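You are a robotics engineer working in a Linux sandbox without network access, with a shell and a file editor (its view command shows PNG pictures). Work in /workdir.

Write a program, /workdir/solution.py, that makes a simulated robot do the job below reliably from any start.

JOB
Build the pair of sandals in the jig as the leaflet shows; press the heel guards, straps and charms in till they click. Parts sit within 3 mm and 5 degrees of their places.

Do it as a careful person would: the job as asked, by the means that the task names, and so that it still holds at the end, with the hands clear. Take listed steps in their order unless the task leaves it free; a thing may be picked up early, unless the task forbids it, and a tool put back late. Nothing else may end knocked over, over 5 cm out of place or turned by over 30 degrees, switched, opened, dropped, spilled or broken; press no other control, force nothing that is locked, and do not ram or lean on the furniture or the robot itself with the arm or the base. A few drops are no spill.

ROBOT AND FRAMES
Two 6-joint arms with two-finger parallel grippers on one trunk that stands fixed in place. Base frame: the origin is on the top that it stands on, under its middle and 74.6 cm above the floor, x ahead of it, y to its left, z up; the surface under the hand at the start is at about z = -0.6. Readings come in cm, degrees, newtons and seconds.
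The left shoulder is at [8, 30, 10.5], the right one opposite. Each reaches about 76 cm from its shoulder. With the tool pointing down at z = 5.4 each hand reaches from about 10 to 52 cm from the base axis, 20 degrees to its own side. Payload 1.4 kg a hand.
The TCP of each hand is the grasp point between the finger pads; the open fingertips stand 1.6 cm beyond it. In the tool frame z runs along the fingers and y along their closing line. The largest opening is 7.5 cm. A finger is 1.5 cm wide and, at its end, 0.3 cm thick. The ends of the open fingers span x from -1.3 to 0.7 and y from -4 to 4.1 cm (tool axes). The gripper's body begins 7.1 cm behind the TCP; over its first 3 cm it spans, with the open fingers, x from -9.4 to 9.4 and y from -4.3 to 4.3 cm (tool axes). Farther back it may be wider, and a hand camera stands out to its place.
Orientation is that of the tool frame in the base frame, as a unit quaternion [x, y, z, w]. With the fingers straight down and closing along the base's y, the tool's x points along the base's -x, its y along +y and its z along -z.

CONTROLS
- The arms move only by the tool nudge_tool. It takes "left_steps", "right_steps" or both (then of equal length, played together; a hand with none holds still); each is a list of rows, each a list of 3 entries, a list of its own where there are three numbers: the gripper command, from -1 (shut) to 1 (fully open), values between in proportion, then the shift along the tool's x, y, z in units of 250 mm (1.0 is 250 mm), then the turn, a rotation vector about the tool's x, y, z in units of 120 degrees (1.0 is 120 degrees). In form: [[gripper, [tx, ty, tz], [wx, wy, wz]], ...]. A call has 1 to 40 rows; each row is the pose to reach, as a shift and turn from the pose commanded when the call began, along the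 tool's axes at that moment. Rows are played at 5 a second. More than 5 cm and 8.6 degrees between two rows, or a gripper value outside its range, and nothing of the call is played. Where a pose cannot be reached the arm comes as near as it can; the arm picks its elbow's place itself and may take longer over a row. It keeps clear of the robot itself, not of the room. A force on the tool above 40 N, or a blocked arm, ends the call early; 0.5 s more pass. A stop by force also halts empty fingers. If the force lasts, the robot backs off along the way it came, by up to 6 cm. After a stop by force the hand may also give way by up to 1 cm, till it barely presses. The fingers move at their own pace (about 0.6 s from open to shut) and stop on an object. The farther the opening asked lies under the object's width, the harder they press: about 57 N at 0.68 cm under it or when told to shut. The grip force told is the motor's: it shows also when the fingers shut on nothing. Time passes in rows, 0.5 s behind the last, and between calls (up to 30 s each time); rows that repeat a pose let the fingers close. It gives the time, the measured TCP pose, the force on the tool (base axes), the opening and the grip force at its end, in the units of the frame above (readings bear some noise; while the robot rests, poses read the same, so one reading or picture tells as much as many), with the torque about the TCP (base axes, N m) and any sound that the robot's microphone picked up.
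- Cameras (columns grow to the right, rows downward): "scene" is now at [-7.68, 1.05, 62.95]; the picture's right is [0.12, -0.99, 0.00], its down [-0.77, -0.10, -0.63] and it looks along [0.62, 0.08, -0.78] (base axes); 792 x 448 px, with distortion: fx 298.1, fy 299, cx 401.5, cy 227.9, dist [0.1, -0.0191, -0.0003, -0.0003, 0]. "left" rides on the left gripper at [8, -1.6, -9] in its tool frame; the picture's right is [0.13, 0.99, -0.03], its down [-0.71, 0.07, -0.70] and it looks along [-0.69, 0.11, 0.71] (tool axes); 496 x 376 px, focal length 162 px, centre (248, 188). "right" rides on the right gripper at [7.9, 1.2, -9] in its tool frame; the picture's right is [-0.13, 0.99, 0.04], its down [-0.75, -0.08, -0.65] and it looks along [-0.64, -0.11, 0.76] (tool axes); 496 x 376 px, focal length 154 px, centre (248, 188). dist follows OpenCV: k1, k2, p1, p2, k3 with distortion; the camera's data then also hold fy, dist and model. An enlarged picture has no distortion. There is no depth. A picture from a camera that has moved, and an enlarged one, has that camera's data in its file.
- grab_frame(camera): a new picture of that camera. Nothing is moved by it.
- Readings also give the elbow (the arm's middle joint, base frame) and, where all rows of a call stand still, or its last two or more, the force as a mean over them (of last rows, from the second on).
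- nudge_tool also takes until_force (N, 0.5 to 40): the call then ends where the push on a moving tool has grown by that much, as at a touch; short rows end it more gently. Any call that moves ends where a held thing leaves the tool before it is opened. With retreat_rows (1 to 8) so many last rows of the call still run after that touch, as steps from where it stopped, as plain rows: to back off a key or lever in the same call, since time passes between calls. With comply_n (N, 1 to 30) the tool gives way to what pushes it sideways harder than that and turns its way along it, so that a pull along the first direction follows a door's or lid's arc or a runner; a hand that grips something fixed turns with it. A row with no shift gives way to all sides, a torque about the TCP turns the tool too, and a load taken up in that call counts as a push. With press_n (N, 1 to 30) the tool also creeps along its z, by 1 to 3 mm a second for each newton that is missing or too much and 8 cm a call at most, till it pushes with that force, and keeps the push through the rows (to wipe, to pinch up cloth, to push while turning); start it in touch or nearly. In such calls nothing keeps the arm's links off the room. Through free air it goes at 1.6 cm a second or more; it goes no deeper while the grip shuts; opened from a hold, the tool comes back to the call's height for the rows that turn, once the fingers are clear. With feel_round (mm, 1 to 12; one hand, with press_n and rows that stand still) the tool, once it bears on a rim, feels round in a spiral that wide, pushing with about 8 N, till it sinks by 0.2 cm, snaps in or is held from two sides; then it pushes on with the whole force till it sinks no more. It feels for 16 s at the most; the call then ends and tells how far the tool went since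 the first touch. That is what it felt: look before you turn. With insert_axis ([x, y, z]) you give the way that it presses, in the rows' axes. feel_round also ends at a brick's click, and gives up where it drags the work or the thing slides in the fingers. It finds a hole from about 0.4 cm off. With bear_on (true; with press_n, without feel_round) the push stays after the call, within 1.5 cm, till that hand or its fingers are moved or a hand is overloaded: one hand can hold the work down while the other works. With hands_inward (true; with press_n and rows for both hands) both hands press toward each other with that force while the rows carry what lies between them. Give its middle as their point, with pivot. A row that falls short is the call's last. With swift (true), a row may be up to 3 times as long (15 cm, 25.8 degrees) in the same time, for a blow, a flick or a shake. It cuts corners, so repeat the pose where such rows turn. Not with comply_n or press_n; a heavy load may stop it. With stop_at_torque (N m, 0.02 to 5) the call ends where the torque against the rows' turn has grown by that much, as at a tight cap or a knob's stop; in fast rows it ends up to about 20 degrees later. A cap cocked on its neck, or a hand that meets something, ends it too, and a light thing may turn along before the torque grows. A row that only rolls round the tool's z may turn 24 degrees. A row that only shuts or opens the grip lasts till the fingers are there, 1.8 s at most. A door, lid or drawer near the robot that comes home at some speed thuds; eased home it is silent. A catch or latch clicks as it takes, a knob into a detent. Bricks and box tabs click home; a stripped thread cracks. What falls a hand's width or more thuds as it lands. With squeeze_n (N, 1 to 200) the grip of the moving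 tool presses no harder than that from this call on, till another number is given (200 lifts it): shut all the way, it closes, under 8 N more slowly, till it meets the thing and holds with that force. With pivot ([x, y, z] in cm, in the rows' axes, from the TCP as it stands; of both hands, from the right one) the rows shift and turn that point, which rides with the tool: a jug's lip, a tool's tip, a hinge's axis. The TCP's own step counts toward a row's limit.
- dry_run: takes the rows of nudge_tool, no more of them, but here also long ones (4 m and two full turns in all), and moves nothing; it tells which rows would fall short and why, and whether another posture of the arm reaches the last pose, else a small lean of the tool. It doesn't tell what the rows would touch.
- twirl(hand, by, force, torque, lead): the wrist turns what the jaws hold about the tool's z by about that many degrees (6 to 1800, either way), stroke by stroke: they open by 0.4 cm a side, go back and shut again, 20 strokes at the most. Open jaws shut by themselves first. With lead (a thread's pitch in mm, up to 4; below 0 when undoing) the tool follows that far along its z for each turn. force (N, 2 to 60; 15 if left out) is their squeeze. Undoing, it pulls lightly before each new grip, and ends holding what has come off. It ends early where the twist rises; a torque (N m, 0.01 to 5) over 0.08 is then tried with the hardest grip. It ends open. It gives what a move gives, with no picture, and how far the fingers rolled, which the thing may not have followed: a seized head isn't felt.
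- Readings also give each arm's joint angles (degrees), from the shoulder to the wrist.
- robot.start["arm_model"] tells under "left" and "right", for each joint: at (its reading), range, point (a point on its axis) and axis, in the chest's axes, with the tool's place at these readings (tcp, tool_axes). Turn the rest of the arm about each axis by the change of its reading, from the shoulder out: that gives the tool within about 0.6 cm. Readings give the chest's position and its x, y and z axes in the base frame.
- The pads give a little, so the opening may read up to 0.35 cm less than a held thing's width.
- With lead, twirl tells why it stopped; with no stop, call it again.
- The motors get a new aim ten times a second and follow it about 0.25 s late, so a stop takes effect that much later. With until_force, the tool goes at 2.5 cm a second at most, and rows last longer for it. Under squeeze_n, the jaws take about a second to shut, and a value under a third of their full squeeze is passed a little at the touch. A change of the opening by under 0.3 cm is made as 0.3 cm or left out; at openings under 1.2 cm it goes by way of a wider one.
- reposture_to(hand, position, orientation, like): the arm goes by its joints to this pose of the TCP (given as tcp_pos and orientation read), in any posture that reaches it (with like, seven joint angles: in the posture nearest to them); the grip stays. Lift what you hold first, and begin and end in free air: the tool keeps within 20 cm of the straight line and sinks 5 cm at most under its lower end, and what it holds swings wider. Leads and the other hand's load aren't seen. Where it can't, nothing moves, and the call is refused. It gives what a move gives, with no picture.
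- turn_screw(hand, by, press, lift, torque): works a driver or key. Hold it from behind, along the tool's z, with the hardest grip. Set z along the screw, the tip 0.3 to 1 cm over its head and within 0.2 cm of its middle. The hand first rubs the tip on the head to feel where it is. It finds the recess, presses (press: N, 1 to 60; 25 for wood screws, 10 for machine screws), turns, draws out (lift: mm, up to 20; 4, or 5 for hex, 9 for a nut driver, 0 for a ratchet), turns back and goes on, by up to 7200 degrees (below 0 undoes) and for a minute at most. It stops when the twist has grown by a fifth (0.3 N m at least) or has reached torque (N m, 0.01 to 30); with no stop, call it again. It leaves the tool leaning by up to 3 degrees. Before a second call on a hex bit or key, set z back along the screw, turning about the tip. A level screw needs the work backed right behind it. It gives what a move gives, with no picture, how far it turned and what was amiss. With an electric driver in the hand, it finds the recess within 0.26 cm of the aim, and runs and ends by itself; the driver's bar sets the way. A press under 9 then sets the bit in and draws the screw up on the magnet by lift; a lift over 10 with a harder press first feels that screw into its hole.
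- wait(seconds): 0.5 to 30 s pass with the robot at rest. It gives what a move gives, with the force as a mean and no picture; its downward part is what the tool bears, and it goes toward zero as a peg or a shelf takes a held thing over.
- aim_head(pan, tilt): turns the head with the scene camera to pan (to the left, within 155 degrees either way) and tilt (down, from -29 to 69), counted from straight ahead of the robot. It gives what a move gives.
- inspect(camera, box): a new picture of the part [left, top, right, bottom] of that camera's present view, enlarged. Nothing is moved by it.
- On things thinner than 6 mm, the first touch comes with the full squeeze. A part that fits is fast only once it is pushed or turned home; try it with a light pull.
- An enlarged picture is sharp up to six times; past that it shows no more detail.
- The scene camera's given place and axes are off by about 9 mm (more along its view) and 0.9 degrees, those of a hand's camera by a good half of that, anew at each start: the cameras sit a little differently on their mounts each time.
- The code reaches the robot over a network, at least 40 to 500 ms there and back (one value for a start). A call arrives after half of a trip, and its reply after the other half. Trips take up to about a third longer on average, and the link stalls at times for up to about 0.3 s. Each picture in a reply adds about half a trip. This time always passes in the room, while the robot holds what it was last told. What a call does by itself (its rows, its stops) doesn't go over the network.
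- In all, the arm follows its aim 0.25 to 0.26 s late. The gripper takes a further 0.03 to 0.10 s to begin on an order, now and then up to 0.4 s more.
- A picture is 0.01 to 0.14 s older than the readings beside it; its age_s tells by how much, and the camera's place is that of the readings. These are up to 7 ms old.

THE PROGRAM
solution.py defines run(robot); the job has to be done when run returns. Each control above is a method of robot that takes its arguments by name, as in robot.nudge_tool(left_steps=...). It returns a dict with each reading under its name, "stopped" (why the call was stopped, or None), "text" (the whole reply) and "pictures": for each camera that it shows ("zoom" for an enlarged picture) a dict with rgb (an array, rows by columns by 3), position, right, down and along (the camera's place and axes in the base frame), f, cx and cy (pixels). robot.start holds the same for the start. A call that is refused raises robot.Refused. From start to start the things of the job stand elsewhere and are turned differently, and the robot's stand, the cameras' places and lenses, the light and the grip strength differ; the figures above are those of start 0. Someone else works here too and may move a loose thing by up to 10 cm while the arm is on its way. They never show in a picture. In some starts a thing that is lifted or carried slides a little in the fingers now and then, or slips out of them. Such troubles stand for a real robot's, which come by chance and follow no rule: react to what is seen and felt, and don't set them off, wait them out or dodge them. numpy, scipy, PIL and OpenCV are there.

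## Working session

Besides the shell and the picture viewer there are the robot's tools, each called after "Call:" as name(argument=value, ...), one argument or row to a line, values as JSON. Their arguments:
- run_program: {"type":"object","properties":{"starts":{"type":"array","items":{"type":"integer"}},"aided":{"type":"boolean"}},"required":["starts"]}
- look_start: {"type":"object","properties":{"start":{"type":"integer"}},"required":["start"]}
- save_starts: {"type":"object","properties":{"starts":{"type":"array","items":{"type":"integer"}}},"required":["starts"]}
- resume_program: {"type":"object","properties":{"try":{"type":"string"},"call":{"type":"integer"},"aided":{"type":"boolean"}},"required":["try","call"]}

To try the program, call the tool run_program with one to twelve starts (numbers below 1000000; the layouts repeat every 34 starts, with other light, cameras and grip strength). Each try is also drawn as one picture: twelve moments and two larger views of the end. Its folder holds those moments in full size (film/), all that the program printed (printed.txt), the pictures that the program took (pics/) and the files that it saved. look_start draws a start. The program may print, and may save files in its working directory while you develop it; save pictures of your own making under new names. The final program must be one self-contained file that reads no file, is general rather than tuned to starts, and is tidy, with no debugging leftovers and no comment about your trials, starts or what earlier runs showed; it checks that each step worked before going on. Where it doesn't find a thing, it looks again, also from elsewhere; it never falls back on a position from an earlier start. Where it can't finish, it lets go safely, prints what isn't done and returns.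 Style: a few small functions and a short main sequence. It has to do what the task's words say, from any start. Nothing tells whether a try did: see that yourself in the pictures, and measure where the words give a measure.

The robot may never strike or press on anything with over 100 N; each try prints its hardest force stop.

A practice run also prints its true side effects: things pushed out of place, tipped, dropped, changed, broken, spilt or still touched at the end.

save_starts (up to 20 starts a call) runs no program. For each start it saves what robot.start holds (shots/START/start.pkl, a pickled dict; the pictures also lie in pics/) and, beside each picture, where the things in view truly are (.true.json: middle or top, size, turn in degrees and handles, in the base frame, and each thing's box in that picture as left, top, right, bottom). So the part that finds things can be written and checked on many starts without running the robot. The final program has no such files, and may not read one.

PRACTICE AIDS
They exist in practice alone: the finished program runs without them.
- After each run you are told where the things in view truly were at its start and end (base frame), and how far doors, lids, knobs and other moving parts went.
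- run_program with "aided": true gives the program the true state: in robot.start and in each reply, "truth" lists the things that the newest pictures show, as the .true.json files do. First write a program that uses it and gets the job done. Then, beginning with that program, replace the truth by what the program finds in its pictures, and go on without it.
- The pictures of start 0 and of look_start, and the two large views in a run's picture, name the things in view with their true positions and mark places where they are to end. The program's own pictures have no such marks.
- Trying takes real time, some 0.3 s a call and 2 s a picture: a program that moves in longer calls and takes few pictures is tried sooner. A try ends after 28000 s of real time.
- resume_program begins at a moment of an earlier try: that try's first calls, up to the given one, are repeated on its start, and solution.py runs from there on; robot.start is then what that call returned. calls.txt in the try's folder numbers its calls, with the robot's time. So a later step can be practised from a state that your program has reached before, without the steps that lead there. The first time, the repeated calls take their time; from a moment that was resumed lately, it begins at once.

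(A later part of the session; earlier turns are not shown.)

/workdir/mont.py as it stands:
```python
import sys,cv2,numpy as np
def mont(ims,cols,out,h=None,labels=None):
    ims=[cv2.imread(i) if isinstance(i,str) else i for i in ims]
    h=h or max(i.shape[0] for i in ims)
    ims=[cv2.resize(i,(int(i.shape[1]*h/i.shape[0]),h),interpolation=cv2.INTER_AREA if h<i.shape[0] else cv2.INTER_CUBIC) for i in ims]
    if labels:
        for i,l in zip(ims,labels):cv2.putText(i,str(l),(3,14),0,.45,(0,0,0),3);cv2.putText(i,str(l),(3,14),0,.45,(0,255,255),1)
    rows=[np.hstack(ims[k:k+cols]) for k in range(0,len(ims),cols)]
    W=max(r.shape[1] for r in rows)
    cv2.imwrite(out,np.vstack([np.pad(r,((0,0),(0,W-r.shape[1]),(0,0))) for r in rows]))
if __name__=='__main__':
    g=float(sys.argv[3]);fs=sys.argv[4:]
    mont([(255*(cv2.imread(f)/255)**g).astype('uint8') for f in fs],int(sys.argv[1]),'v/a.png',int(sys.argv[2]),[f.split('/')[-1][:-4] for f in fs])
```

```bash
cd /workdir && cat src/4_*.py src/6_*.py
```

```text
# ------------------------------------------------------------------ the arms

LINKS = [('z', (0, 0, 0)), ('y', (2, 0, 0)), ('y', (0, 0, 26.4)), ('y', (-6, 0, 24.5)), ('x', (0, 0, 7.4)), ('z', (0, 0, 0))]
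TOOL = pose((4.4, 0, 16.63))
LIMITS = np.array([(-145, 145), (-88, 118), (2, 175), (-88, 88), (-88, 88), (-118, 118)])
FRICTION = np.array([.25, .7, -.55, .55, .55, .4])  # how far each joint trails its command, signed for dithering
STIFFNESS = np.array([2.44, 2.44, 2.44, .305, .305, .305])  # N cm per square degree
WIDEST, TIP = 7.5, 1.6
# A finger's cross-sections: z, back and front x, inner and outer y
FINGER = np.array([(TIP, -.5, .65, .005, .2), (-1.1, -3, .65, .08, .68), (-3, -5, .65, .2, 1.5), (-5.2, -8.5, .65, .28, 2.55)])


def chain(q):
    """Frames of the six joints and of the tool, in the arm's own frame."""
    frames = [np.eye(4)]
    for j, (axis, offset) in enumerate(LINKS):
        frames.append(frames[-1] @ pose(offset) @ turn(axis, q[..., j]))
    return np.stack(frames[1:] + [frames[-1] @ TOOL], -3)


def forward(q):
    return chain(q)[..., -1, :, :]


def inverse(T):
    """Joint angles for tool poses in the arm's own frame; NaN where out of reach."""
    wrist = (T @ inv(TOOL))[..., :3, 3]
    q1 = np.arctan2(wrist[..., 1], wrist[..., 0])
    R = turn('z', -np.degrees(q1)) @ T
    pitch = (np.arctan2(R[..., 0, 2], R[..., 2, 2]) + np.pi / 4) % (2 * np.pi) - np.pi / 4
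    x, z = norm(wrist[..., :2], axis=-1) - 2 - 7.4 * np.sin(pitch), wrist[..., 2] - 7.4 * np.cos(pitch)
    upper, fore = 26.4, np.hypot(6, 24.5)
    cos = (x * x + z * z - upper ** 2 - fore ** 2) / (2 * upper * fore)
    bend = np.arccos(np.where(abs(cos) < .97, cos, np.nan))
    q2 = np.arctan2(x, z) - np.arctan2(fore * np.sin(bend), upper + fore * np.cos(bend))
    q3 = bend + np.arctan2(6, 24.5)
    q5, q6 = -np.arcsin(np.clip(R[..., 1, 2], -1, 1)), np.arctan2(R[..., 1, 0], R[..., 1, 1])
    return np.degrees(np.stack([q1, q2, q3, pitch - q2 - q3, q5, q6], -1))


def leeway(q):
    """Degrees to the nearest joint limit."""
    return np.nan_to_num(np.minimum(q - LIMITS[:, 0], LIMITS[:, 1] - q).min(-1), nan=-99)


def jacobian(q):
    """How the tool shifts and turns with each joint."""
    places = forward(q + np.r_[np.zeros((1, 6)), .01 * np.eye(6)])
    return gap(places[0], places[1:]).T / .01


def gravity_loads(q):
    """Rough moments of the arm's weight about its joints."""
    frames = chain(q)
    places, axes = frames[..., :6, :3, 3], np.stack([frames[..., j, :3, 'xyz'.index(a)] for j, (a, _) in enumerate(LINKS)], -2)
    masses = np.array([0, .6, 1.1, .75, .65, .8])
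    centres = np.concatenate([places[..., :5, :], move(frames[..., 5, :, :], [(.5, 0, 7)])], -2)
    levers = np.einsum('jk,...kx->...jx', np.triu(np.ones((6, 6))) * masses, centres) - masses[::-1].cumsum()[::-1, None] * places
    return (np.cross(levers, (0, 0, -.1)) * axes).sum(-1)


def finger_rings(width, side):
    return [np.array([(x, side * (y + width / 2), z) for x, y in ((back, inner), (front, inner), (front, outer), (back, outer))])
            for z, back, front, inner, outer in FINGER]


def finger_triangles(width):
    return np.vstack([loft(*finger_rings(width, side)) for side in (-1, 1)])


def finger_points(width):
    """Points on both fingers, for one opening or many."""
    points = []
    for z in TIP - np.array([0, .25, .5, .8, 1.2, 1.8, 2.7, 3.6, 4.6, 5.7, 6.8]):
        back, front, inner, outer = (np.interp(-z, -FINGER[:, 0], column) for column in FINGER.T[1:])
        points += itertools.product(np.linspace(back, front, 5), (-outer, -inner, inner, outer), [z])
    return points + np.sign(points) * (0, .5, 0) * np.asarray(width)[..., None, None]


class Arm:
    """One arm: what its motors read (`read`), where its joints truly are (`q`), and its moves."""

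    # Calibration terms: base pose, camera mount, joint offsets, sag under gravity, backlash
    USUAL = np.array([[0] * 6, [0] * 6, [0] * 6, [0, .04, 0, .3, .3, 0], [-.18, -.02, 0, 0, -.02, -.07]])
    SPREAD = np.array([[1.5, 1.5, 1.5, 1, 1.5, 2], [.45, .45, .6, .5, .5, .5], [1e-3, 1, 1.5, 2, 2, 2],
                       [1e-3, .04, .08, .2, .2, .2], [.06, .03, .03, .03, .03, .05]])

    def __init__(self, robot, side, stand):
        self.robot, self.side, self.stand, self.other = robot, side, stand, None
        self.mounting = pose((6, 30 if side == 'left' else -30, 10.5))
        self.picture = robot.start['pictures'][side]
        self.given_base, self.given_mount = stand @ self.mounting, inv(self.tool_reading(robot.start)) @ inv(self.mounting) @ camera_pose(self.picture)
        self.sightings, self.touches, self.bias, self.opening, self.white = [], [], np.zeros(6), WIDEST, np.full(3, 150.)
        self.load, self.grasp, self.span, self.clicked, self.barred = None, None, None, False, []
        self.use(self.USUAL)
        self.take_readings(robot.start)
        self.synchronise()
        self.home = self.q

    def use(self, terms):
        self.terms, self.base = terms, nudged(self.given_base, terms[0])
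        self.mount = self.given_mount @ nudged(np.eye(4), terms[1])

    def errors(self, read, drive=0.):
        return self.terms[2] + self.terms[3] * gravity_loads(read) + self.terms[4] * np.tanh(4 * drive)

    def tool_reading(self, reply):
        R = Rotation.from_quat(reply[self.side + '_orientation']).as_matrix()
        return inv(self.mounting) @ pose(reply[self.side + '_tcp_pos'], R)

    def take_readings(self, reply):
        """Blends the joint readings with the tool's finer position reading."""
        a, sign = reply[self.side + '_joint angles'], -1 if self.side == 'left' else 1
        read = np.array([sign * a[0], a[1], a[3], a[4], sign * (a[5] - 90), sign * a[6]])
        slopes, miss = jacobian(read), gap(forward(read), self.tool_reading(reply))
        trust = slopes.T / np.array([.015, .015, .015, .08, .08, .08]) ** 2
        self.read = read + np.linalg.solve(np.eye(6) / .04 ** 2 + trust @ slopes, trust @ miss)
        self.reply, self.width = reply, reply[self.side + '_grip_width']

    def synchronise(self):
        """Commands the present pose outright, so that the next rows start from a known command."""
        self.command = self.read
        for back in (0, .5, 2):
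            target = self.read.clip(LIMITS[:, 0] + back, LIMITS[:, 1] - back) - (0, 0, back, 0, 0, 0)
            T = self.mounting @ forward(target)
            try:
                self.take_readings(self.robot.reposture_to(
                    hand=self.side, position=T[:3, 3].tolist(), like=self.reply[self.side + '_joint angles'],
                    orientation=Rotation.from_matrix(T[:3, :3]).as_quat().tolist()))
            except self.robot.Refused:
                continue
            self.command = target
            return

    @property
    def q(self):
        return self.read + self.errors(self.read, self.command - self.read)

    @property
    def tool(self):
        return self.place(self.q)

    def place(self, q):
        return self.base @ forward(q)

    def joints(self, T):
        return inverse(inv(self.base) @ T)

    def leeway(self, q):
        return leeway(q - self.terms[2])

    def calibrate(self):
        """Fits the arm's errors to all sightings of the jig and to the heights that the fingertips touched."""
        read, drive, seen = (np.array(column) for column in zip(*self.sightings))

        def misses(x):
            self.use(x.reshape(5, 6) * self.SPREAD + self.USUAL)
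            placed = self.place(read + self.errors(read, drive)) @ self.mount @ seen
            felt = [move(self.place(at + self.errors(at)), finger_points(0))[:, 2].min() - height for at, height in self.touches]
            return np.r_[(gap(np.eye(4), placed) / [.05, .05, .05, .12, .12, .12]).ravel(), np.array(felt) / .015, x]
        best = least_squares(misses, ((self.terms - self.USUAL) / self.SPREAD).ravel(), loss='soft_l1', f_scale=2.5, max_nfev=20)
        misses(best.x)
        return best.fun[:6 * len(read)].reshape(-1, 6)  # DEV

    def rows(self, commands):
        steps = inv(forward(self.command)) @ forward(commands)
        return {self.side + '_steps': [[self.opening / 3.75 - 1, (s[:3, 3] / 25).tolist(), (w / 120).tolist()] for s, w in zip(steps, angles(steps))]}

    def play(self, commands, **options):
        for first in range(0, len(commands), 24):
            part = np.array(commands[first:first + 24])
            self.take_readings(self.robot.nudge_tool(**self.rows(part), **options))
            self.command = part[-1]
            self.clicked |= any(sound in self.reply['text'] for sound in ('snap', 'click'))
            if self.reply['stopped'] or 'short' in self.reply['text']:
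                why = self.reply['stopped'] or 'the arm fell short'
                log('STOP', self.reply['stopped'], self.reply['text'][:0], self.read, part[-1])  # DEV
                if not self.reply['stopped']:
                    self.barred.append(self.command + self.errors(self.command))
                self.synchronise()
                if 'squeeze_n' not in options:
                    raise Trouble(why)

    def commands(self, path):
        return path - self.errors(path - self.terms[2]) + self.bias

    def shake(self, path, strengths, extra=0., **options):
        """Follows the tool poses while all joints shake, by so many times their friction, and then stands still."""
        q = self.joints(path)
        if self.leeway(q).min() < 0:
            raise Trouble('the %s arm cannot reach there' % self.side)
        commands = self.commands(q) + extra
        shakes = np.outer(strengths * (-1) ** np.arange(len(path)), FRICTION)
        self.play(np.vstack([commands + shakes, commands[-1:]]), **options)

    def glide(self, goal, settle=0, stride=.8):
        """Moves the tool straight to the goal; a fading shake of `settle` rows more takes out the joints' friction."""
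        start = self.tool
        step = gap(start, goal)
        count = int(max(norm(step[:3]), norm(step[3:]) / 3) / stride) + 2
        shares = np.r_[np.linspace(0, 1, count + 1)[1:], np.ones(settle)]
        self.shake(np.array([nudged(start, share * step) for share in shares]), np.r_[np.full(count, 2.5), np.linspace(2.8, 1, settle)])

    def settle(self, goal, tolerance, points=((0, 0, TIP),)):
        """Glides to the goal till these points of the tool lie within the tolerance of their places."""
        for _ in range(4):
            self.glide(goal, 10)
            self.bias += .25 * (self.joints(goal) - self.q).clip(-.4, .4)
            miss = norm((move(self.tool, points) - move(goal, points)) * (1, 1, .6), axis=1).max()
            log('  settle', miss, gap(goal, self.tool))  # DEV
            if miss < tolerance:
                break
        return miss

    def rise(self, height):
        """Goes straight up, as far as the arm can."""
        goals = pose(np.outer(np.linspace(height, .2, 8), (0, 0, 1))) @ self.tool
        self.glide(goals[np.argmax(self.leeway(self.joints(goals)) > 1)], 1, .5)

    def stir(self, T, reach, twist):
        """Circles round the pose, shaking, and turns to and fro about the vertical."""
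        phase = np.linspace(0, 1, 22)
        size, way = abs(np.sin(np.pi * phase)) ** .5, np.exp(4j * np.pi * phase)
        steps = np.c_[reach * way.real, reach * way.imag, np.zeros((22, 3)), twist * np.sin(6 * np.pi * phase)] * size[:, None]
        self.shake(np.array([nudged(T, step) for step in steps]), np.full(22, 2.8))

    def push(self, T, point, forces):
        """Presses a point that rides with the tool straight down, with these forces one after the other."""
        force = self.base[2, :3] * -1
        lever = self.base[:3, :3].T @ (point - T[:3, 3])
        give = jacobian(self.joints(T)).T @ np.r_[force, np.radians(np.cross(lever, force))] / STIFFNESS
        self.shake(np.array([T] * len(forces)), np.full(len(forces), 2.), np.outer(forces, give))

    def grip(self, opening, squeeze=200):
        self.opening = np.clip(opening, 0, WIDEST)
        self.play([self.command] * 3, squeeze_n=squeeze)

    def view(self, point, size):
        """An enlarged picture of the ball of this size around the point."""
        camera = self.tool @ self.mount
        reply = self.robot.inspect(camera=self.side, box=zoom_box(View(self.picture, camera), point, size, 31))
        LAST[:] = reply, self  # DEV
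        return View(reply['pictures']['zoom'], camera, self.white)


# ------------------------------------------------------------------ keeping clear

def box(low, high, step):
    """Points on a box's faces."""
    sides = [np.linspace(a, b, int((b - a) / step) + 2) for a, b in zip(low, high)]
    grid = np.stack(np.meshgrid(*sides), -1).reshape(-1, 3)
    return grid[((grid == low) | (grid == high)).any(1)]


BODY = np.vstack([box((-9.4, -4.6, -11), (1.5, 4.6, -7.1), 1.6), box((1.5, -3.3, -11), (9.6, 3.3, -7.3), 1.6),
                  box((-8.5, -4, -20), (0, 4, -11), 3)])
BODY_CORNERS = np.vstack([box((-9.4, -4.6, -11), (9.6, 4.6, -7.1), 6), box((-8.5, -4, -20), (0, 4, -19), 9)])
BASE_PLATE = rounded(9, 22, .2)


def bones(arm, q):
    """Points along the arm's links, from the shoulder to the hand."""
    frames = arm.base @ chain(q)
    local = {1: [(0, 0, 0), (0, 0, 9), (0, 0, 18)], 2: [(0, 0, 0), (-6, 0, 3), (-6, 0, 10), (-6, 0, 17)], 3: [(0, 0, 0)], 5: [(0, 0, 0)]}
    return np.concatenate([move(frames[..., j, :, :], points) for j, points in local.items()], -2)


class Room:
    """The height of all that stands on the table, widened for fingers, hands and links."""
    chart = Chart((-72, -60), (72, 48), .2)

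    def __init__(self, heights):
        self.fine = cv2.dilate(heights, cv2.getStructuringElement(cv2.MORPH_CROSS, (3, 3)))
        self.wide = cv2.dilate(heights, cv2.getStructuringElement(cv2.MORPH_ELLIPSE, (9, 9)))
        self.vast = cv2.dilate(heights, np.ones((51, 51), 'uint8'))

    def headroom(self, heights, points):
        return (points[..., 2] - self.chart.lookup(heights, points)).min(-1)

    def in_sight(self, eye, point):
        """Whether nothing but the point's close surroundings hides it."""
        ray = point + unit(eye - point)[..., None, :] * np.arange(1.5, 12, .4)[:, None]
        return self.headroom(self.fine, ray) > 0


def stamp(heights, mesh, T):
    """Raises the height map by a shape."""
    triangles = move(T, mesh.tri)
    triangles = triangles[np.cross(triangles[:, 1] - triangles[:, 0], triangles[:, 2] - triangles[:, 0])[:, 2] > 1e-5]
    low = np.maximum(Room.chart.cells(triangles.min((0, 1))).astype(int) - 1, 0)
    area = heights[low[1]:low[1] + int(5 * mesh.size) + 4, low[0]:low[0] + int(5 * mesh.size) + 4]
    layer, tops = np.zeros_like(area), triangles[..., 2].max(1)
    for k in np.argsort(tops) if area.size else []:
        Room.chart.paint(layer, triangles[k, :, :2] - low * Room.chart.step, tops[k])
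    for floor in mesh.floors:
        Room.chart.paint(layer, move(T, floor)[:, :2] - low * Room.chart.step, move(T, floor)[:, 2].max())
    np.maximum(area, layer, out=area)


def bare_table(stand):
    """Height map of the walls, the jig and the arms' base plates."""
    x, y, _ = np.moveaxis(Room.chart.points(), -1, 0)
    heights = np.where((x < TABLE[0, 0] - 4) | (y > TABLE[1, 1]), 99, 0).astype('f')
    for outline, height in [(PLATE, JIG_TOP), *((pocket, POCKET_FLOOR) for pocket in POCKETS)]:
        Room.chart.paint(heights, outline, height)
    for y in (-30, 30):
        Room.chart.paint(heights, move(stand, ring(BASE_PLATE + (6, y), 0)), 1.5)
    Room.chart.paint(heights, move(stand, ring(circle(6), 0)), 3)
    return heights


def arm_is_clear(arm, q, room, margin=.7):
    """Whether the links clear the room, and the arm clears the trunk, the other arm and its own shoulder."""
    links, hand = bones(arm, q), move(arm.place(q), BODY_CORNERS)
    pole = move(arm.stand, np.linspace((0, 0, 0), (-7, 0, 60), 13))
    others = np.vstack([pole, bones(arm.other, arm.other.home), move(arm.other.place(arm.other.home), [(-4, 0, -10), (4, 0, -10), (0, 0, -2)])])

    def distance(a, b):
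        return norm(a[..., None, :] - b[..., None, :, :], axis=-1).min((-1, -2))
    wrist = move(inv(arm.base), links[..., -1:, :])[..., 0, :2]
    plate = norm((abs(move(inv(arm.base @ lift(-10.5)), hand)) - (4.5, 11, 1.5)).clip(0), axis=-1).min(-1)
    spare = [*(abs(q - barred).max(-1) - 6 for barred in arm.barred), plate - 1.5, arm.leeway(q) - 1, room.headroom(room.vast, links[..., 1:, :]) - 4, norm(wrist, axis=-1) - 5.5, distance(links, others) - 10.5,
             distance(hand, others) - 6.5, distance(hand, links[..., :2, :]) - 6, distance(hand, move(arm.base, [(0, 0, -8), (0, 0, -4)])) - 6.3]
    return np.min(spare, 0) > margin


def joint_path(postures, stride):
    """Postures from the first through all others, so spaced that the tool moves at most `stride` cm between them."""
    path = [postures[:1]]
    for a, b in zip(postures, postures[1:]):
        T = forward(np.linspace(a, b, 21))
        fastest = max(norm(gap(T[:-1], T[1:]).reshape(-1, 2, 3) / [[1], [1.8]], axis=2).max(), abs(b - a).max() / 50)
        path.append(np.linspace(a, b, int(np.ceil(20 * fastest / stride)) + 1)[1:])
    return np.vstack(path)


def detours(start, goal):
    """Postures by which a route might lead, the shortest ways first."""
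    def vias(q):
        tucked = [np.array([q[0], *middle, 0, q[5]]) for middle in ((-10, 110, 75), (-15, 85, 80))]
        return [[q - (0, back, 0, 0, 0, 0)] for back in (0, 5, 10, 16, 24)] + [[t] for t in tucked] + [[q - (0, 6, 0, 0, 0, 0), t] for t in tucked]
    ways = [np.array([start, *a, *b[::-1], goal]) for a in vias(start) for b in vias(goal)]
    yield from sorted(ways, key=lambda way: norm(np.diff(way, axis=0) * (1, 1, .8, .5, .4, .3), axis=1).sum())
    for _ in range(150):
        yield np.array([start, *(np.array([start, goal]) + RANDOM.normal((0, -10, 0, -5, 0, 0), 14, (2, 6))), goal])


def plan_route(arm, goal, room, load=np.zeros((0, 3))):
    """A joint path on which the hand and its load gain height quickly and pass well over everything."""
    points = np.vstack([BODY, finger_points(max(arm.width, arm.opening))[::3], load])
    for way in detours(arm.q, goal):
        path = joint_path(way, 1.2)
        T = arm.place(path)
        travelled = np.r_[0, norm(np.diff(T[:, :2, 3], axis=0), axis=1).cumsum()]
        free = room.headroom(room.wide, move(T, points))
        needed = np.minimum(2.5, np.minimum(free[0] + .4 * travelled, free[-1] + .4 * (travelled[-1] - travelled)))
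        clear = arm_is_clear(arm, path, room, 0)
        if (free > np.minimum(needed, 2.8) - .3).all() and clear[clear.argmax():].all() and clear[:8].any():
            return way
    raise Trouble('no clear way for the %s arm' % arm.side)


def travel(arm, goal, room, load=np.zeros((0, 3))):
    way = plan_route(arm, goal, room, load)
    path = joint_path(np.vstack([arm.command, arm.commands(way[1:])]), 3.2 if len(load) else 4.3)
    arm.play(np.vstack([path[1:], path[-1:]]))


def park(arm, room, swing=0):
    """Raises the arm out of the scene camera's view and the other arm's way."""
    for turned, shoulder in itertools.product((swing, swing - 20, swing + 20), (-30, -18, -5, 5)):
        q = np.array([turned, shoulder, 55 - .8 * shoulder, 75, 0, 0])
        if arm_is_clear(arm, q, room) and room.headroom(room.wide, move(arm.place(q), np.vstack([BODY, (0, 0, TIP)]))) > 2:
            arm.home = q
            return travel(arm, q, room) if abs(arm.q - q).max() > 5 else None
    raise Trouble('no room to park the %s arm' % arm.side)


def natural(arm, point, lean, twist):
    """Tool orientations at a point: leaning outward from the arm's base, and twisted about the tool's axis."""
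    radial = point - arm.base[:3, 3]
    return turn('z', np.degrees(np.arctan2(radial[1], radial[0]))) @ turn('y', 180. - lean) @ turn('z', twist)


def viewpoints(arm, point, size, room):
    """Postures from which the hand's camera sees the point well, with their costs."""
    spots = np.array([(1.5, 0, 7), (3, 0, 10), (-3, 0, 9), (-6, 0, 14)]) * (1, 1, 1 + size / 50)
    lean, twist, spot = (a.ravel() for a in np.meshgrid(np.arange(0, 46, 15.), np.arange(-90, 91, 30.), np.arange(4)))
    R = natural(arm, point, lean, twist)
    T = pose(point - (R[:, :3, :3] @ spots[spot, :, None])[..., 0], R)
    q = arm.joints(T)
    good = arm.leeway(q) > 3
    T, q, cost = T[good], q[good], (lean / 20 + abs(twist) / 90 + spot)[good]
    good = arm_is_clear(arm, q, room) & (room.headroom(room.wide, move(T, np.vstack([BODY, finger_points(WIDEST)]))) > 1.5)
    return q[good], (cost + 4 * ~room.in_sight((T @ arm.mount)[:, :3, 3], point))[good]
```

```bash
cd /workdir && cat src/7_*.py devrun.py snaps.py sub.py
```

```text
# ------------------------------------------------------------------ getting to know the work place

def pocket_white(view, jig=np.eye(4)):
    """The colour of the pockets' light grey floors."""
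    spots = ring([(x * side, y) for side in (-1, 1) for x in (4, 5, 6) for y in range(-5, 6)], POCKET_FLOOR)
    pixels = view.project(move(jig, spots))
    x, y = pixels[view.shows(pixels)].round().astype(int).T
    colours = view.rgb[y, x].astype(float)
    return np.median(colours[colours.min(1) >= np.median(colours.min(1))], 0)


def sight_jig(view):
    """Where the jig seems to be, for a camera whose pose may be a few centimetres and degrees off."""
    chart = Chart((-18, -18), (18, 18), .25)
    fits = match_outlines(view, chart, .7, [PLATE, *POCKETS], np.arange(-12, 13, 2))
    guess = peaks(chart, .7 - JIG_TOP, *fits, 1, 1)[0][1]
    best = guess, 0
    for shake in range(12):
        start = nudged(guess, RANDOM.normal(0, (.4, .4, .8, 3, 3, 1)) * (shake > 0))
        best = max(best, fit(JIG, guess, [view], (5, 5, 5, 9, 9, 9), scales=(6, 4, 3, 2, 1, 1), start=start), key=lambda f: f[1])
        if best[1] > .65:
            break
    return best


def calibrate(arm, room):
    """Shows the jig to the hand's camera from all round, and fits the arm's errors to that."""
    middle, visited, whites = np.array([0, 0, JIG_TOP]), [], []
    spots = [middle + (x, y, 0) for x, y in ((0, 0), (-4, -4), (4, -4), (4, 4), (-4, 4))]
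    for _ in range(18):
        q, cost = (np.concatenate(column) for column in zip(*(viewpoints(arm, spot, 30, room) for spot in spots)))
        novelty = np.min([norm((q - v) * (2, 1, 1, 1, 1, .5), axis=1) for v in visited], 0) if visited else 0
        visited.append(q[np.argmax(novelty - 8 * cost)])
        try:
            travel(arm, visited[-1], room)
        except Trouble:
            continue
        view = arm.view(middle, 26)
        T, score = fit(JIG, np.eye(4), [view], (1, 1, 1, 3, 3, 3), scales=(4, 3, 2, 1, 1))
        if score < .65:
            T, score = sight_jig(view)
        log('jig', arm.side, score, gap(np.eye(4), T))  # DEV
        if score > .55:
            arm.sightings.append((arm.read, arm.command - arm.read, inv(view.T) @ T))
            arm.calibrate()
            whites.append(pocket_white(view, T))
            arm.white = np.median(whites, 0)
        if len(arm.sightings) >= 10:
            log('calibrated', arm.side, arm.calibrate().std(0), arm.white)  # DEV
            return
    raise Trouble('the %s camera does not make out the jig' % arm.side)


def scene_tiles(robot, whole):
    """Enlarged pictures that together cover the table within the arms' reach."""
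    pixels = whole.project(Chart((-12, -76), (76, 76), 2).points().reshape(-1, 3))
    pixels = pixels[whole.shows(pixels)]
    width, height = whole.size // 4
    for top in np.arange(pixels[:, 1].min(), pixels[:, 1].max(), height - 8).clip(0, whole.size[1] - height):
        row = pixels[abs(pixels[:, 1] - top - height / 2) < height / 2, 0]
        for left in np.linspace(row.min(), row.max() - width, int(np.ceil((np.ptp(row) - 10) / (width - 10)))).clip(0):
            reply = robot.inspect(camera='scene', box=[int(left), int(top), int(left + width), int(top + height)])
            yield reply['pictures']['zoom']


def scene_view(robot):
    picture = robot.grab_frame(camera='scene')['pictures']['scene']
    return View(picture, camera_pose(picture))


def find_stand(robot):
    """The robot's pose in the jig's frame, roughly."""
    for pan in (0, 20, -20):
        robot.aim_head(pan=pan, tilt=60)
        T, score = find_jig(scene_view(robot))
        if score > .45:
            return inv(T)
    raise Trouble('the jig is not in sight')


def overview(robot, stand, earlier=None):
    """A sharp picture of the whole table. Its camera is placed by the jig, or as in an earlier one."""
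    picture = stitch(list(scene_tiles(robot, scene_view(robot))))
    if earlier:
        return View(picture, *earlier)
    view = View(picture, stand @ camera_pose(picture))
    T, score = fit(JIG, np.eye(4), [view.cropped((0, 0, 0), 34)], (1.5, 1.5, 1.5, 1, 1, 3), scales=(5, 3, 2, 1, 1))
    view.T = inv(T) @ view.T
    view.white = pocket_white(view)
    log('overview', score, gap(np.eye(4), T), view.white)  # DEV
    return view


def robot_silhouette(view, arms):
    """Mask of what the robot itself covers in the view."""
    ball, stand = box((-3.2,) * 3, (3.2,) * 3, 10), arms[0].stand
    pieces = [move(stand, np.vstack([ring(circle(5.5), 0), ring(circle(2.5, 8, (-8, 0)), 35)]))]
    for arm in arms:
        joints = np.vstack([move(arm.base, (0, 0, -7)), bones(arm, arm.q)[[0, 3, 4, 7, 8]]])
        pieces += [np.vstack([a + ball, b + ball]) for a, b in zip(joints, joints[1:])]
        pieces += [move(arm.tool, np.vstack([BODY_CORNERS, finger_points(WIDEST)])), move(arm.base, ring(BASE_PLATE, -10))]
    return np.any([silhouette(view, piece) for piece in pieces], 0)


def feel_height(arm, room):
    """Touches the jig with the shut fingers, to learn how far they stand from the camera."""
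    spots = ring([(0, y) for y in range(-8, 9, 2)], JIG_TOP)
    spots = spots[Room.chart.lookup(room.wide, spots) <= JIG_TOP + .01]
    grasps = make_grasps([((0, 0, 0), 0, 0, 0), ((0, 0, 0), 90, 0, 0)], np.arange(-15., 16, 5), [(.07, 0, 0)], (0,))
    costs = workable(arm, lift(.6) @ pose(spots), grasps, np.zeros((len(spots), len(grasps.pose))), room, 1)
    if np.isfinite(costs).any():
        i, k = np.unravel_index(costs.argmin(), costs.shape)
        T, arm.opening = pose(spots[i]) @ grasps.pose[k], 0
        travel(arm, arm.joints(lift(1.5) @ T), room)
        arm.glide(lift(-.3) @ T, 2, .4)
        arm.push(lift(-.3) @ T, spots[i], np.array([1, 2, 3, 3, 3, 3]))
        log('touch', arm.side, move(arm.tool, finger_points(0))[:, 2].min() - JIG_TOP, arm.width, arm.reply[arm.side + '_contact_force'], spots[i], arm.terms[:3].ravel())  # DEV
        arm.touches.append((arm.read, JIG_TOP - .02))
        arm.calibrate()
        arm.rise(2)


class Bench:
    """The two arms, and what is known of the things on the table."""

    def __init__(self, robot):
        self.robot, self.stand, self.active, self.scene_camera = robot, find_stand(robot), None, None
        self.rack, self.parts = make_parts()
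        self.jig, self.ground = self.parts[0].host, bare_table(self.stand)
        self.arms = left, right = Arm(robot, 'left', self.stand), Arm(robot, 'right', self.stand)
        left.other, right.other = right, left
        self.clutter = (4.7 + 1.2 * (Room.chart.points()[..., 1] - 15).clip(0, 18)).astype('f')

    def things(self):
        return [thing for thing in (self.jig, self.rack, *self.parts) if thing.T is not None]

    def loose(self):
        return [part for part in self.parts if part.T is not None and not part.placed and all(part is not arm.load for arm in self.arms)]

    def neighbours(self, part, reach):
        distances = {other: part.distance_to([*other.outline, other.middle]) for other in self.loose() if other is not part}
        return [other for other in sorted(distances, key=distances.get) if distances[other] < reach]

    def at_rest(self, part, T):
        """The pose, freed of small errors in tilt and height."""
        rests = np.concatenate(part.symmetry[:, :3, :3] @ np.transpose(part.rests), 1).T @ T[:3, :3].T
        if rests[:, 2].min() > -.995:
            return T
        middle = pose(move(T, part.mesh.middle))
        T = middle @ righted(rests[rests[:, 2].argmin()]) @ inv(middle) @ T
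        points = move(T, part.mesh.points)
        drops = points[:, 2].min() - Room.chart.lookup(self.heights(part), points)
        drop = drops[abs(drops).argmin()]
        return lift(-drop * (drop < .5)) @ T

    def in_the_way(self, part):
        """Small loose parts that lie on this one, or on the jig."""
        on_it = [other for other in self.neighbours(part, 0) if other.middle[2] > part.middle[2] + .3 and other.mesh.size < part.mesh.size]
        return on_it + [other for other in self.loose() if other is not part and self.jig.distance_to([other.middle]) < -.3]

    def heights(self, without=None):
        heights = np.maximum(self.ground, self.clutter)
        for thing in self.things()[1:]:
            if thing is not without and all(thing is not arm.load for arm in self.arms):
                stamp(heights, thing.mesh, thing.T)
        return heights

    def room(self, without=None):
        return Room(self.heights(without))

    def blockers(self, arm, thing):
        """Triangles of all that may hide the thing from the hand's camera."""
        near = [other for other in self.things()[1:] if other is not thing and thing.distance_to([*other.outline, other.middle]) < 3]
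        return np.vstack([move(arm.tool, finger_triangles(arm.width)), *(move(lift(.06) @ other.T, other.mesh.tri) for other in near)])

    def go(self, arm, q, opening=None):
        """Takes an arm, with what it holds, to a posture, once the other arm is out of its way."""
        room = self.room()
        park(arm.other, room, arm.other.home[0])
        self.active, arm.clicked, arm.opening = arm, False, arm.opening if opening is None else opening
        if arm.load:
            samples = arm.load.mesh.points[::len(arm.load.mesh.points) // 80]
            return travel(arm, q, room, move(inv(arm.grasp), samples))
        travel(arm, q, room)

    def survey(self, swing=0):
        """Looks over the table for all that has no known place."""
        for arm, sign in zip(self.arms, (1, -1)):
            park(arm, self.room(), sign * swing)
        view = overview(self.robot, self.stand, self.scene_camera)
        self.scene_camera = view.T, view.white
        wanted = [thing for thing in (self.rack, *self.parts) if thing.T is None]
        clutter, unseen = find_parts(view, wanted, self.things(), self.ground, robot_silhouette(view, self.arms))
        heights, unseen = (PLAN.lookup(layer, Room.chart.points()) for layer in (clutter_heights(clutter), unseen))
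        self.clutter = np.maximum(heights, self.clutter * (unseen & (self.clutter > 8)))
        snap_plan(self, view)  # DEV

    def find(self, part):
        for swing in (0, 45, -35):
            self.survey(swing)
            if part.T is not None:
                return
        part.wrong_places = []
        raise Trouble('the %s is not in sight' % part.name)

    def prepare(self):
        self.survey()
        for arm in self.arms:
            room = self.room()
            park(arm.other, room)
            calibrate(arm, room)
            feel_height(arm, room)
            self.active = arm

    def free_hands(self):
        """Lays down whatever a hand still holds, or notes that it is lost."""
        for arm in self.arms:
            part = arm.load
            if part and arm.width < .1 and part.kind != 'guard':
                part.T, arm.load = None, None
            elif part:
                part.T = arm.tool @ inv(arm.grasp)
                room = self.room()
                drop = room.headroom(room.fine, np.vstack([move(part.T, part.mesh.points), move(arm.tool, np.vstack([BODY, finger_points(arm.width)]))]))
                arm.glide(lift(-max(drop, 0)) @ arm.tool, 3)
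                let_go(arm, arm.width + .8, 2.5)
"""dev wrapper: counts calls, pickles checkpoints; RESUME=(folder,call) continues from one"""
import re,pickle,sys,traceback,time
import sandals
from sandals import *
class Counted:
    def __init__(s,robot):s.r=robot;s.start=robot.start;s.Refused=robot.Refused
    def __getattr__(s,n):
        f=getattr(s.r,n)
        def g(**k):
            COUNT[1]+=1
            r=f(**k);COUNT[2]=r.get('time_s',COUNT[2])
            if n in('nudge_tool','wait'):
                odd=[l for l in r['text'].split('\n') if not re.match(r'(left|right)(_tcp|_orien|_contact|_torque|_grip|_joint|_elbow|_mean| joints allow)|chest|head pan|time_s',l)]
                if odd:log('   TEXT',' | '.join(odd)[:200])
            return r
        return g
def save(bench):
    R=bench.robot;bench.robot=None;keepers=[(a.robot,a.reply) for a in bench.arms]
    for a in bench.arms:a.robot=None;a.reply={k:v for k,v in a.reply.items() if k!='pictures'}
    M=[(p,p.mesh) for p in [bench.rack]+bench.parts]
    for p,m in M:p.mesh=None
    import gzip
    with gzip.open('ck%04d.pkl'%COUNT[1],'wb',1) as f:pickle.dump(bench,f)
    for p,m in M:p.mesh=m
    bench.robot=R
    for a in bench.arms:a.robot=R
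def loadck(folder,call):
    import gzip;f='/workdir/runs/%s/ck%04d.pkl'%(folder,call)
    try:bench=pickle.load(gzip.open(f))
    except gzip.BadGzipFile:bench=pickle.load(open(f,'rb'))
    rack,parts=make_parts()
    for p,n in zip([bench.rack]+bench.parts,[rack]+parts):
        p.mesh,p.seat,p.entry,p.rests=n.mesh,n.seat,n.entry,n.rests
        for k,v in n.__dict__.items():p.__dict__.setdefault(k,v)
    return bench
def go(robot,resume=None,last=16,then=None):
    robot=Counted(robot);t0=time.time()
    if resume:
        bench=loadck(*resume);bench.robot=robot;COUNT[1]=resume[1]
        if not hasattr(bench,'scene_camera'):
            import glob;v=pickle.load(open(sorted(glob.glob('/workdir/runs/02*_start7/plan00*.pkl'))[-1],'rb'))['view'];bench.scene_camera=v.T,v.white
        for a in bench.arms:a.robot=robot;a.__dict__.setdefault('barred',[]);a.clicked=False
        for p in bench.things()[1:]:p.T=nearest_seat(p) if p.placed else p.T
    else:
        bench=Bench(robot);bench.prepare()
    for n in 'advance','make_fast':
        def w(b,p,f=getattr(sandals,n)):save(b);return f(b,p)
        setattr(sandals,n,w)
    try:
        for part in bench.parts[:last]:
            if part.placed:continue
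            log('==',part.name,'real %.0f cpu %.0f'%(time.time()-t0,time.process_time()))
            install(bench,part)
        log('ALL DONE')
        if then:then(bench)
    except Trouble as e:log('GAVE UP',e);print('gave up',e)
    except Exception:log('CRASH',traceback.format_exc());print('crash')
    save(bench)
    for a in bench.arms:park(a,bench.room())
    overview(robot,bench.stand) if 0 else None
from dev import *
import sys
def loadsnap(run,n):
    d=pickle.load(open(f'/workdir/runs/{run}/snaps/{int(n):04d}.pkl','rb'));d['view'].rgb=cv2.imdecode(d['view'].rgb,1);return d
rack,parts=make_parts();P={p.name:p for p in [rack,parts[0].host]+parts}
if __name__=='__main__':
    fs=[];run=None
    for a in sys.argv[2:]:
        if 'start' in a:run=a;continue
        d=loadsnap(run,a);s=600/d['view'].rgb.shape[1]
        f=f'v/s_{run[-7:]}_{a}.png';cv2.imwrite(f,draw(d['view'],[(P[d['name']].mesh.squashed(*d['squash']) if d.get('squash') else P[d['name']].mesh,d['T'])],s,d['blockers']));fs.append(f)
    import subprocess;subprocess.run(['python3','mont.py',sys.argv[1],'380','1',*fs])
def sub(f,a,b,n=1):
    import glob
    f=glob.glob('/workdir/src/%s*.py'%f)[0] if len(f)<4 else f
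    s=open(f).read();assert a in s,(f,a);open(f,'w').write(s.replace(a,b) if n==0 else s.replace(a,b,n))
def between(f,a,b,new):
    import glob
    f=glob.glob('/workdir/src/%s*.py'%f)[0]
    s=open(f).read();i=s.index(a);j=s.index(b,i+1) if b else len(s);open(f,'w').write(s[:i]+new+s[j:])
```

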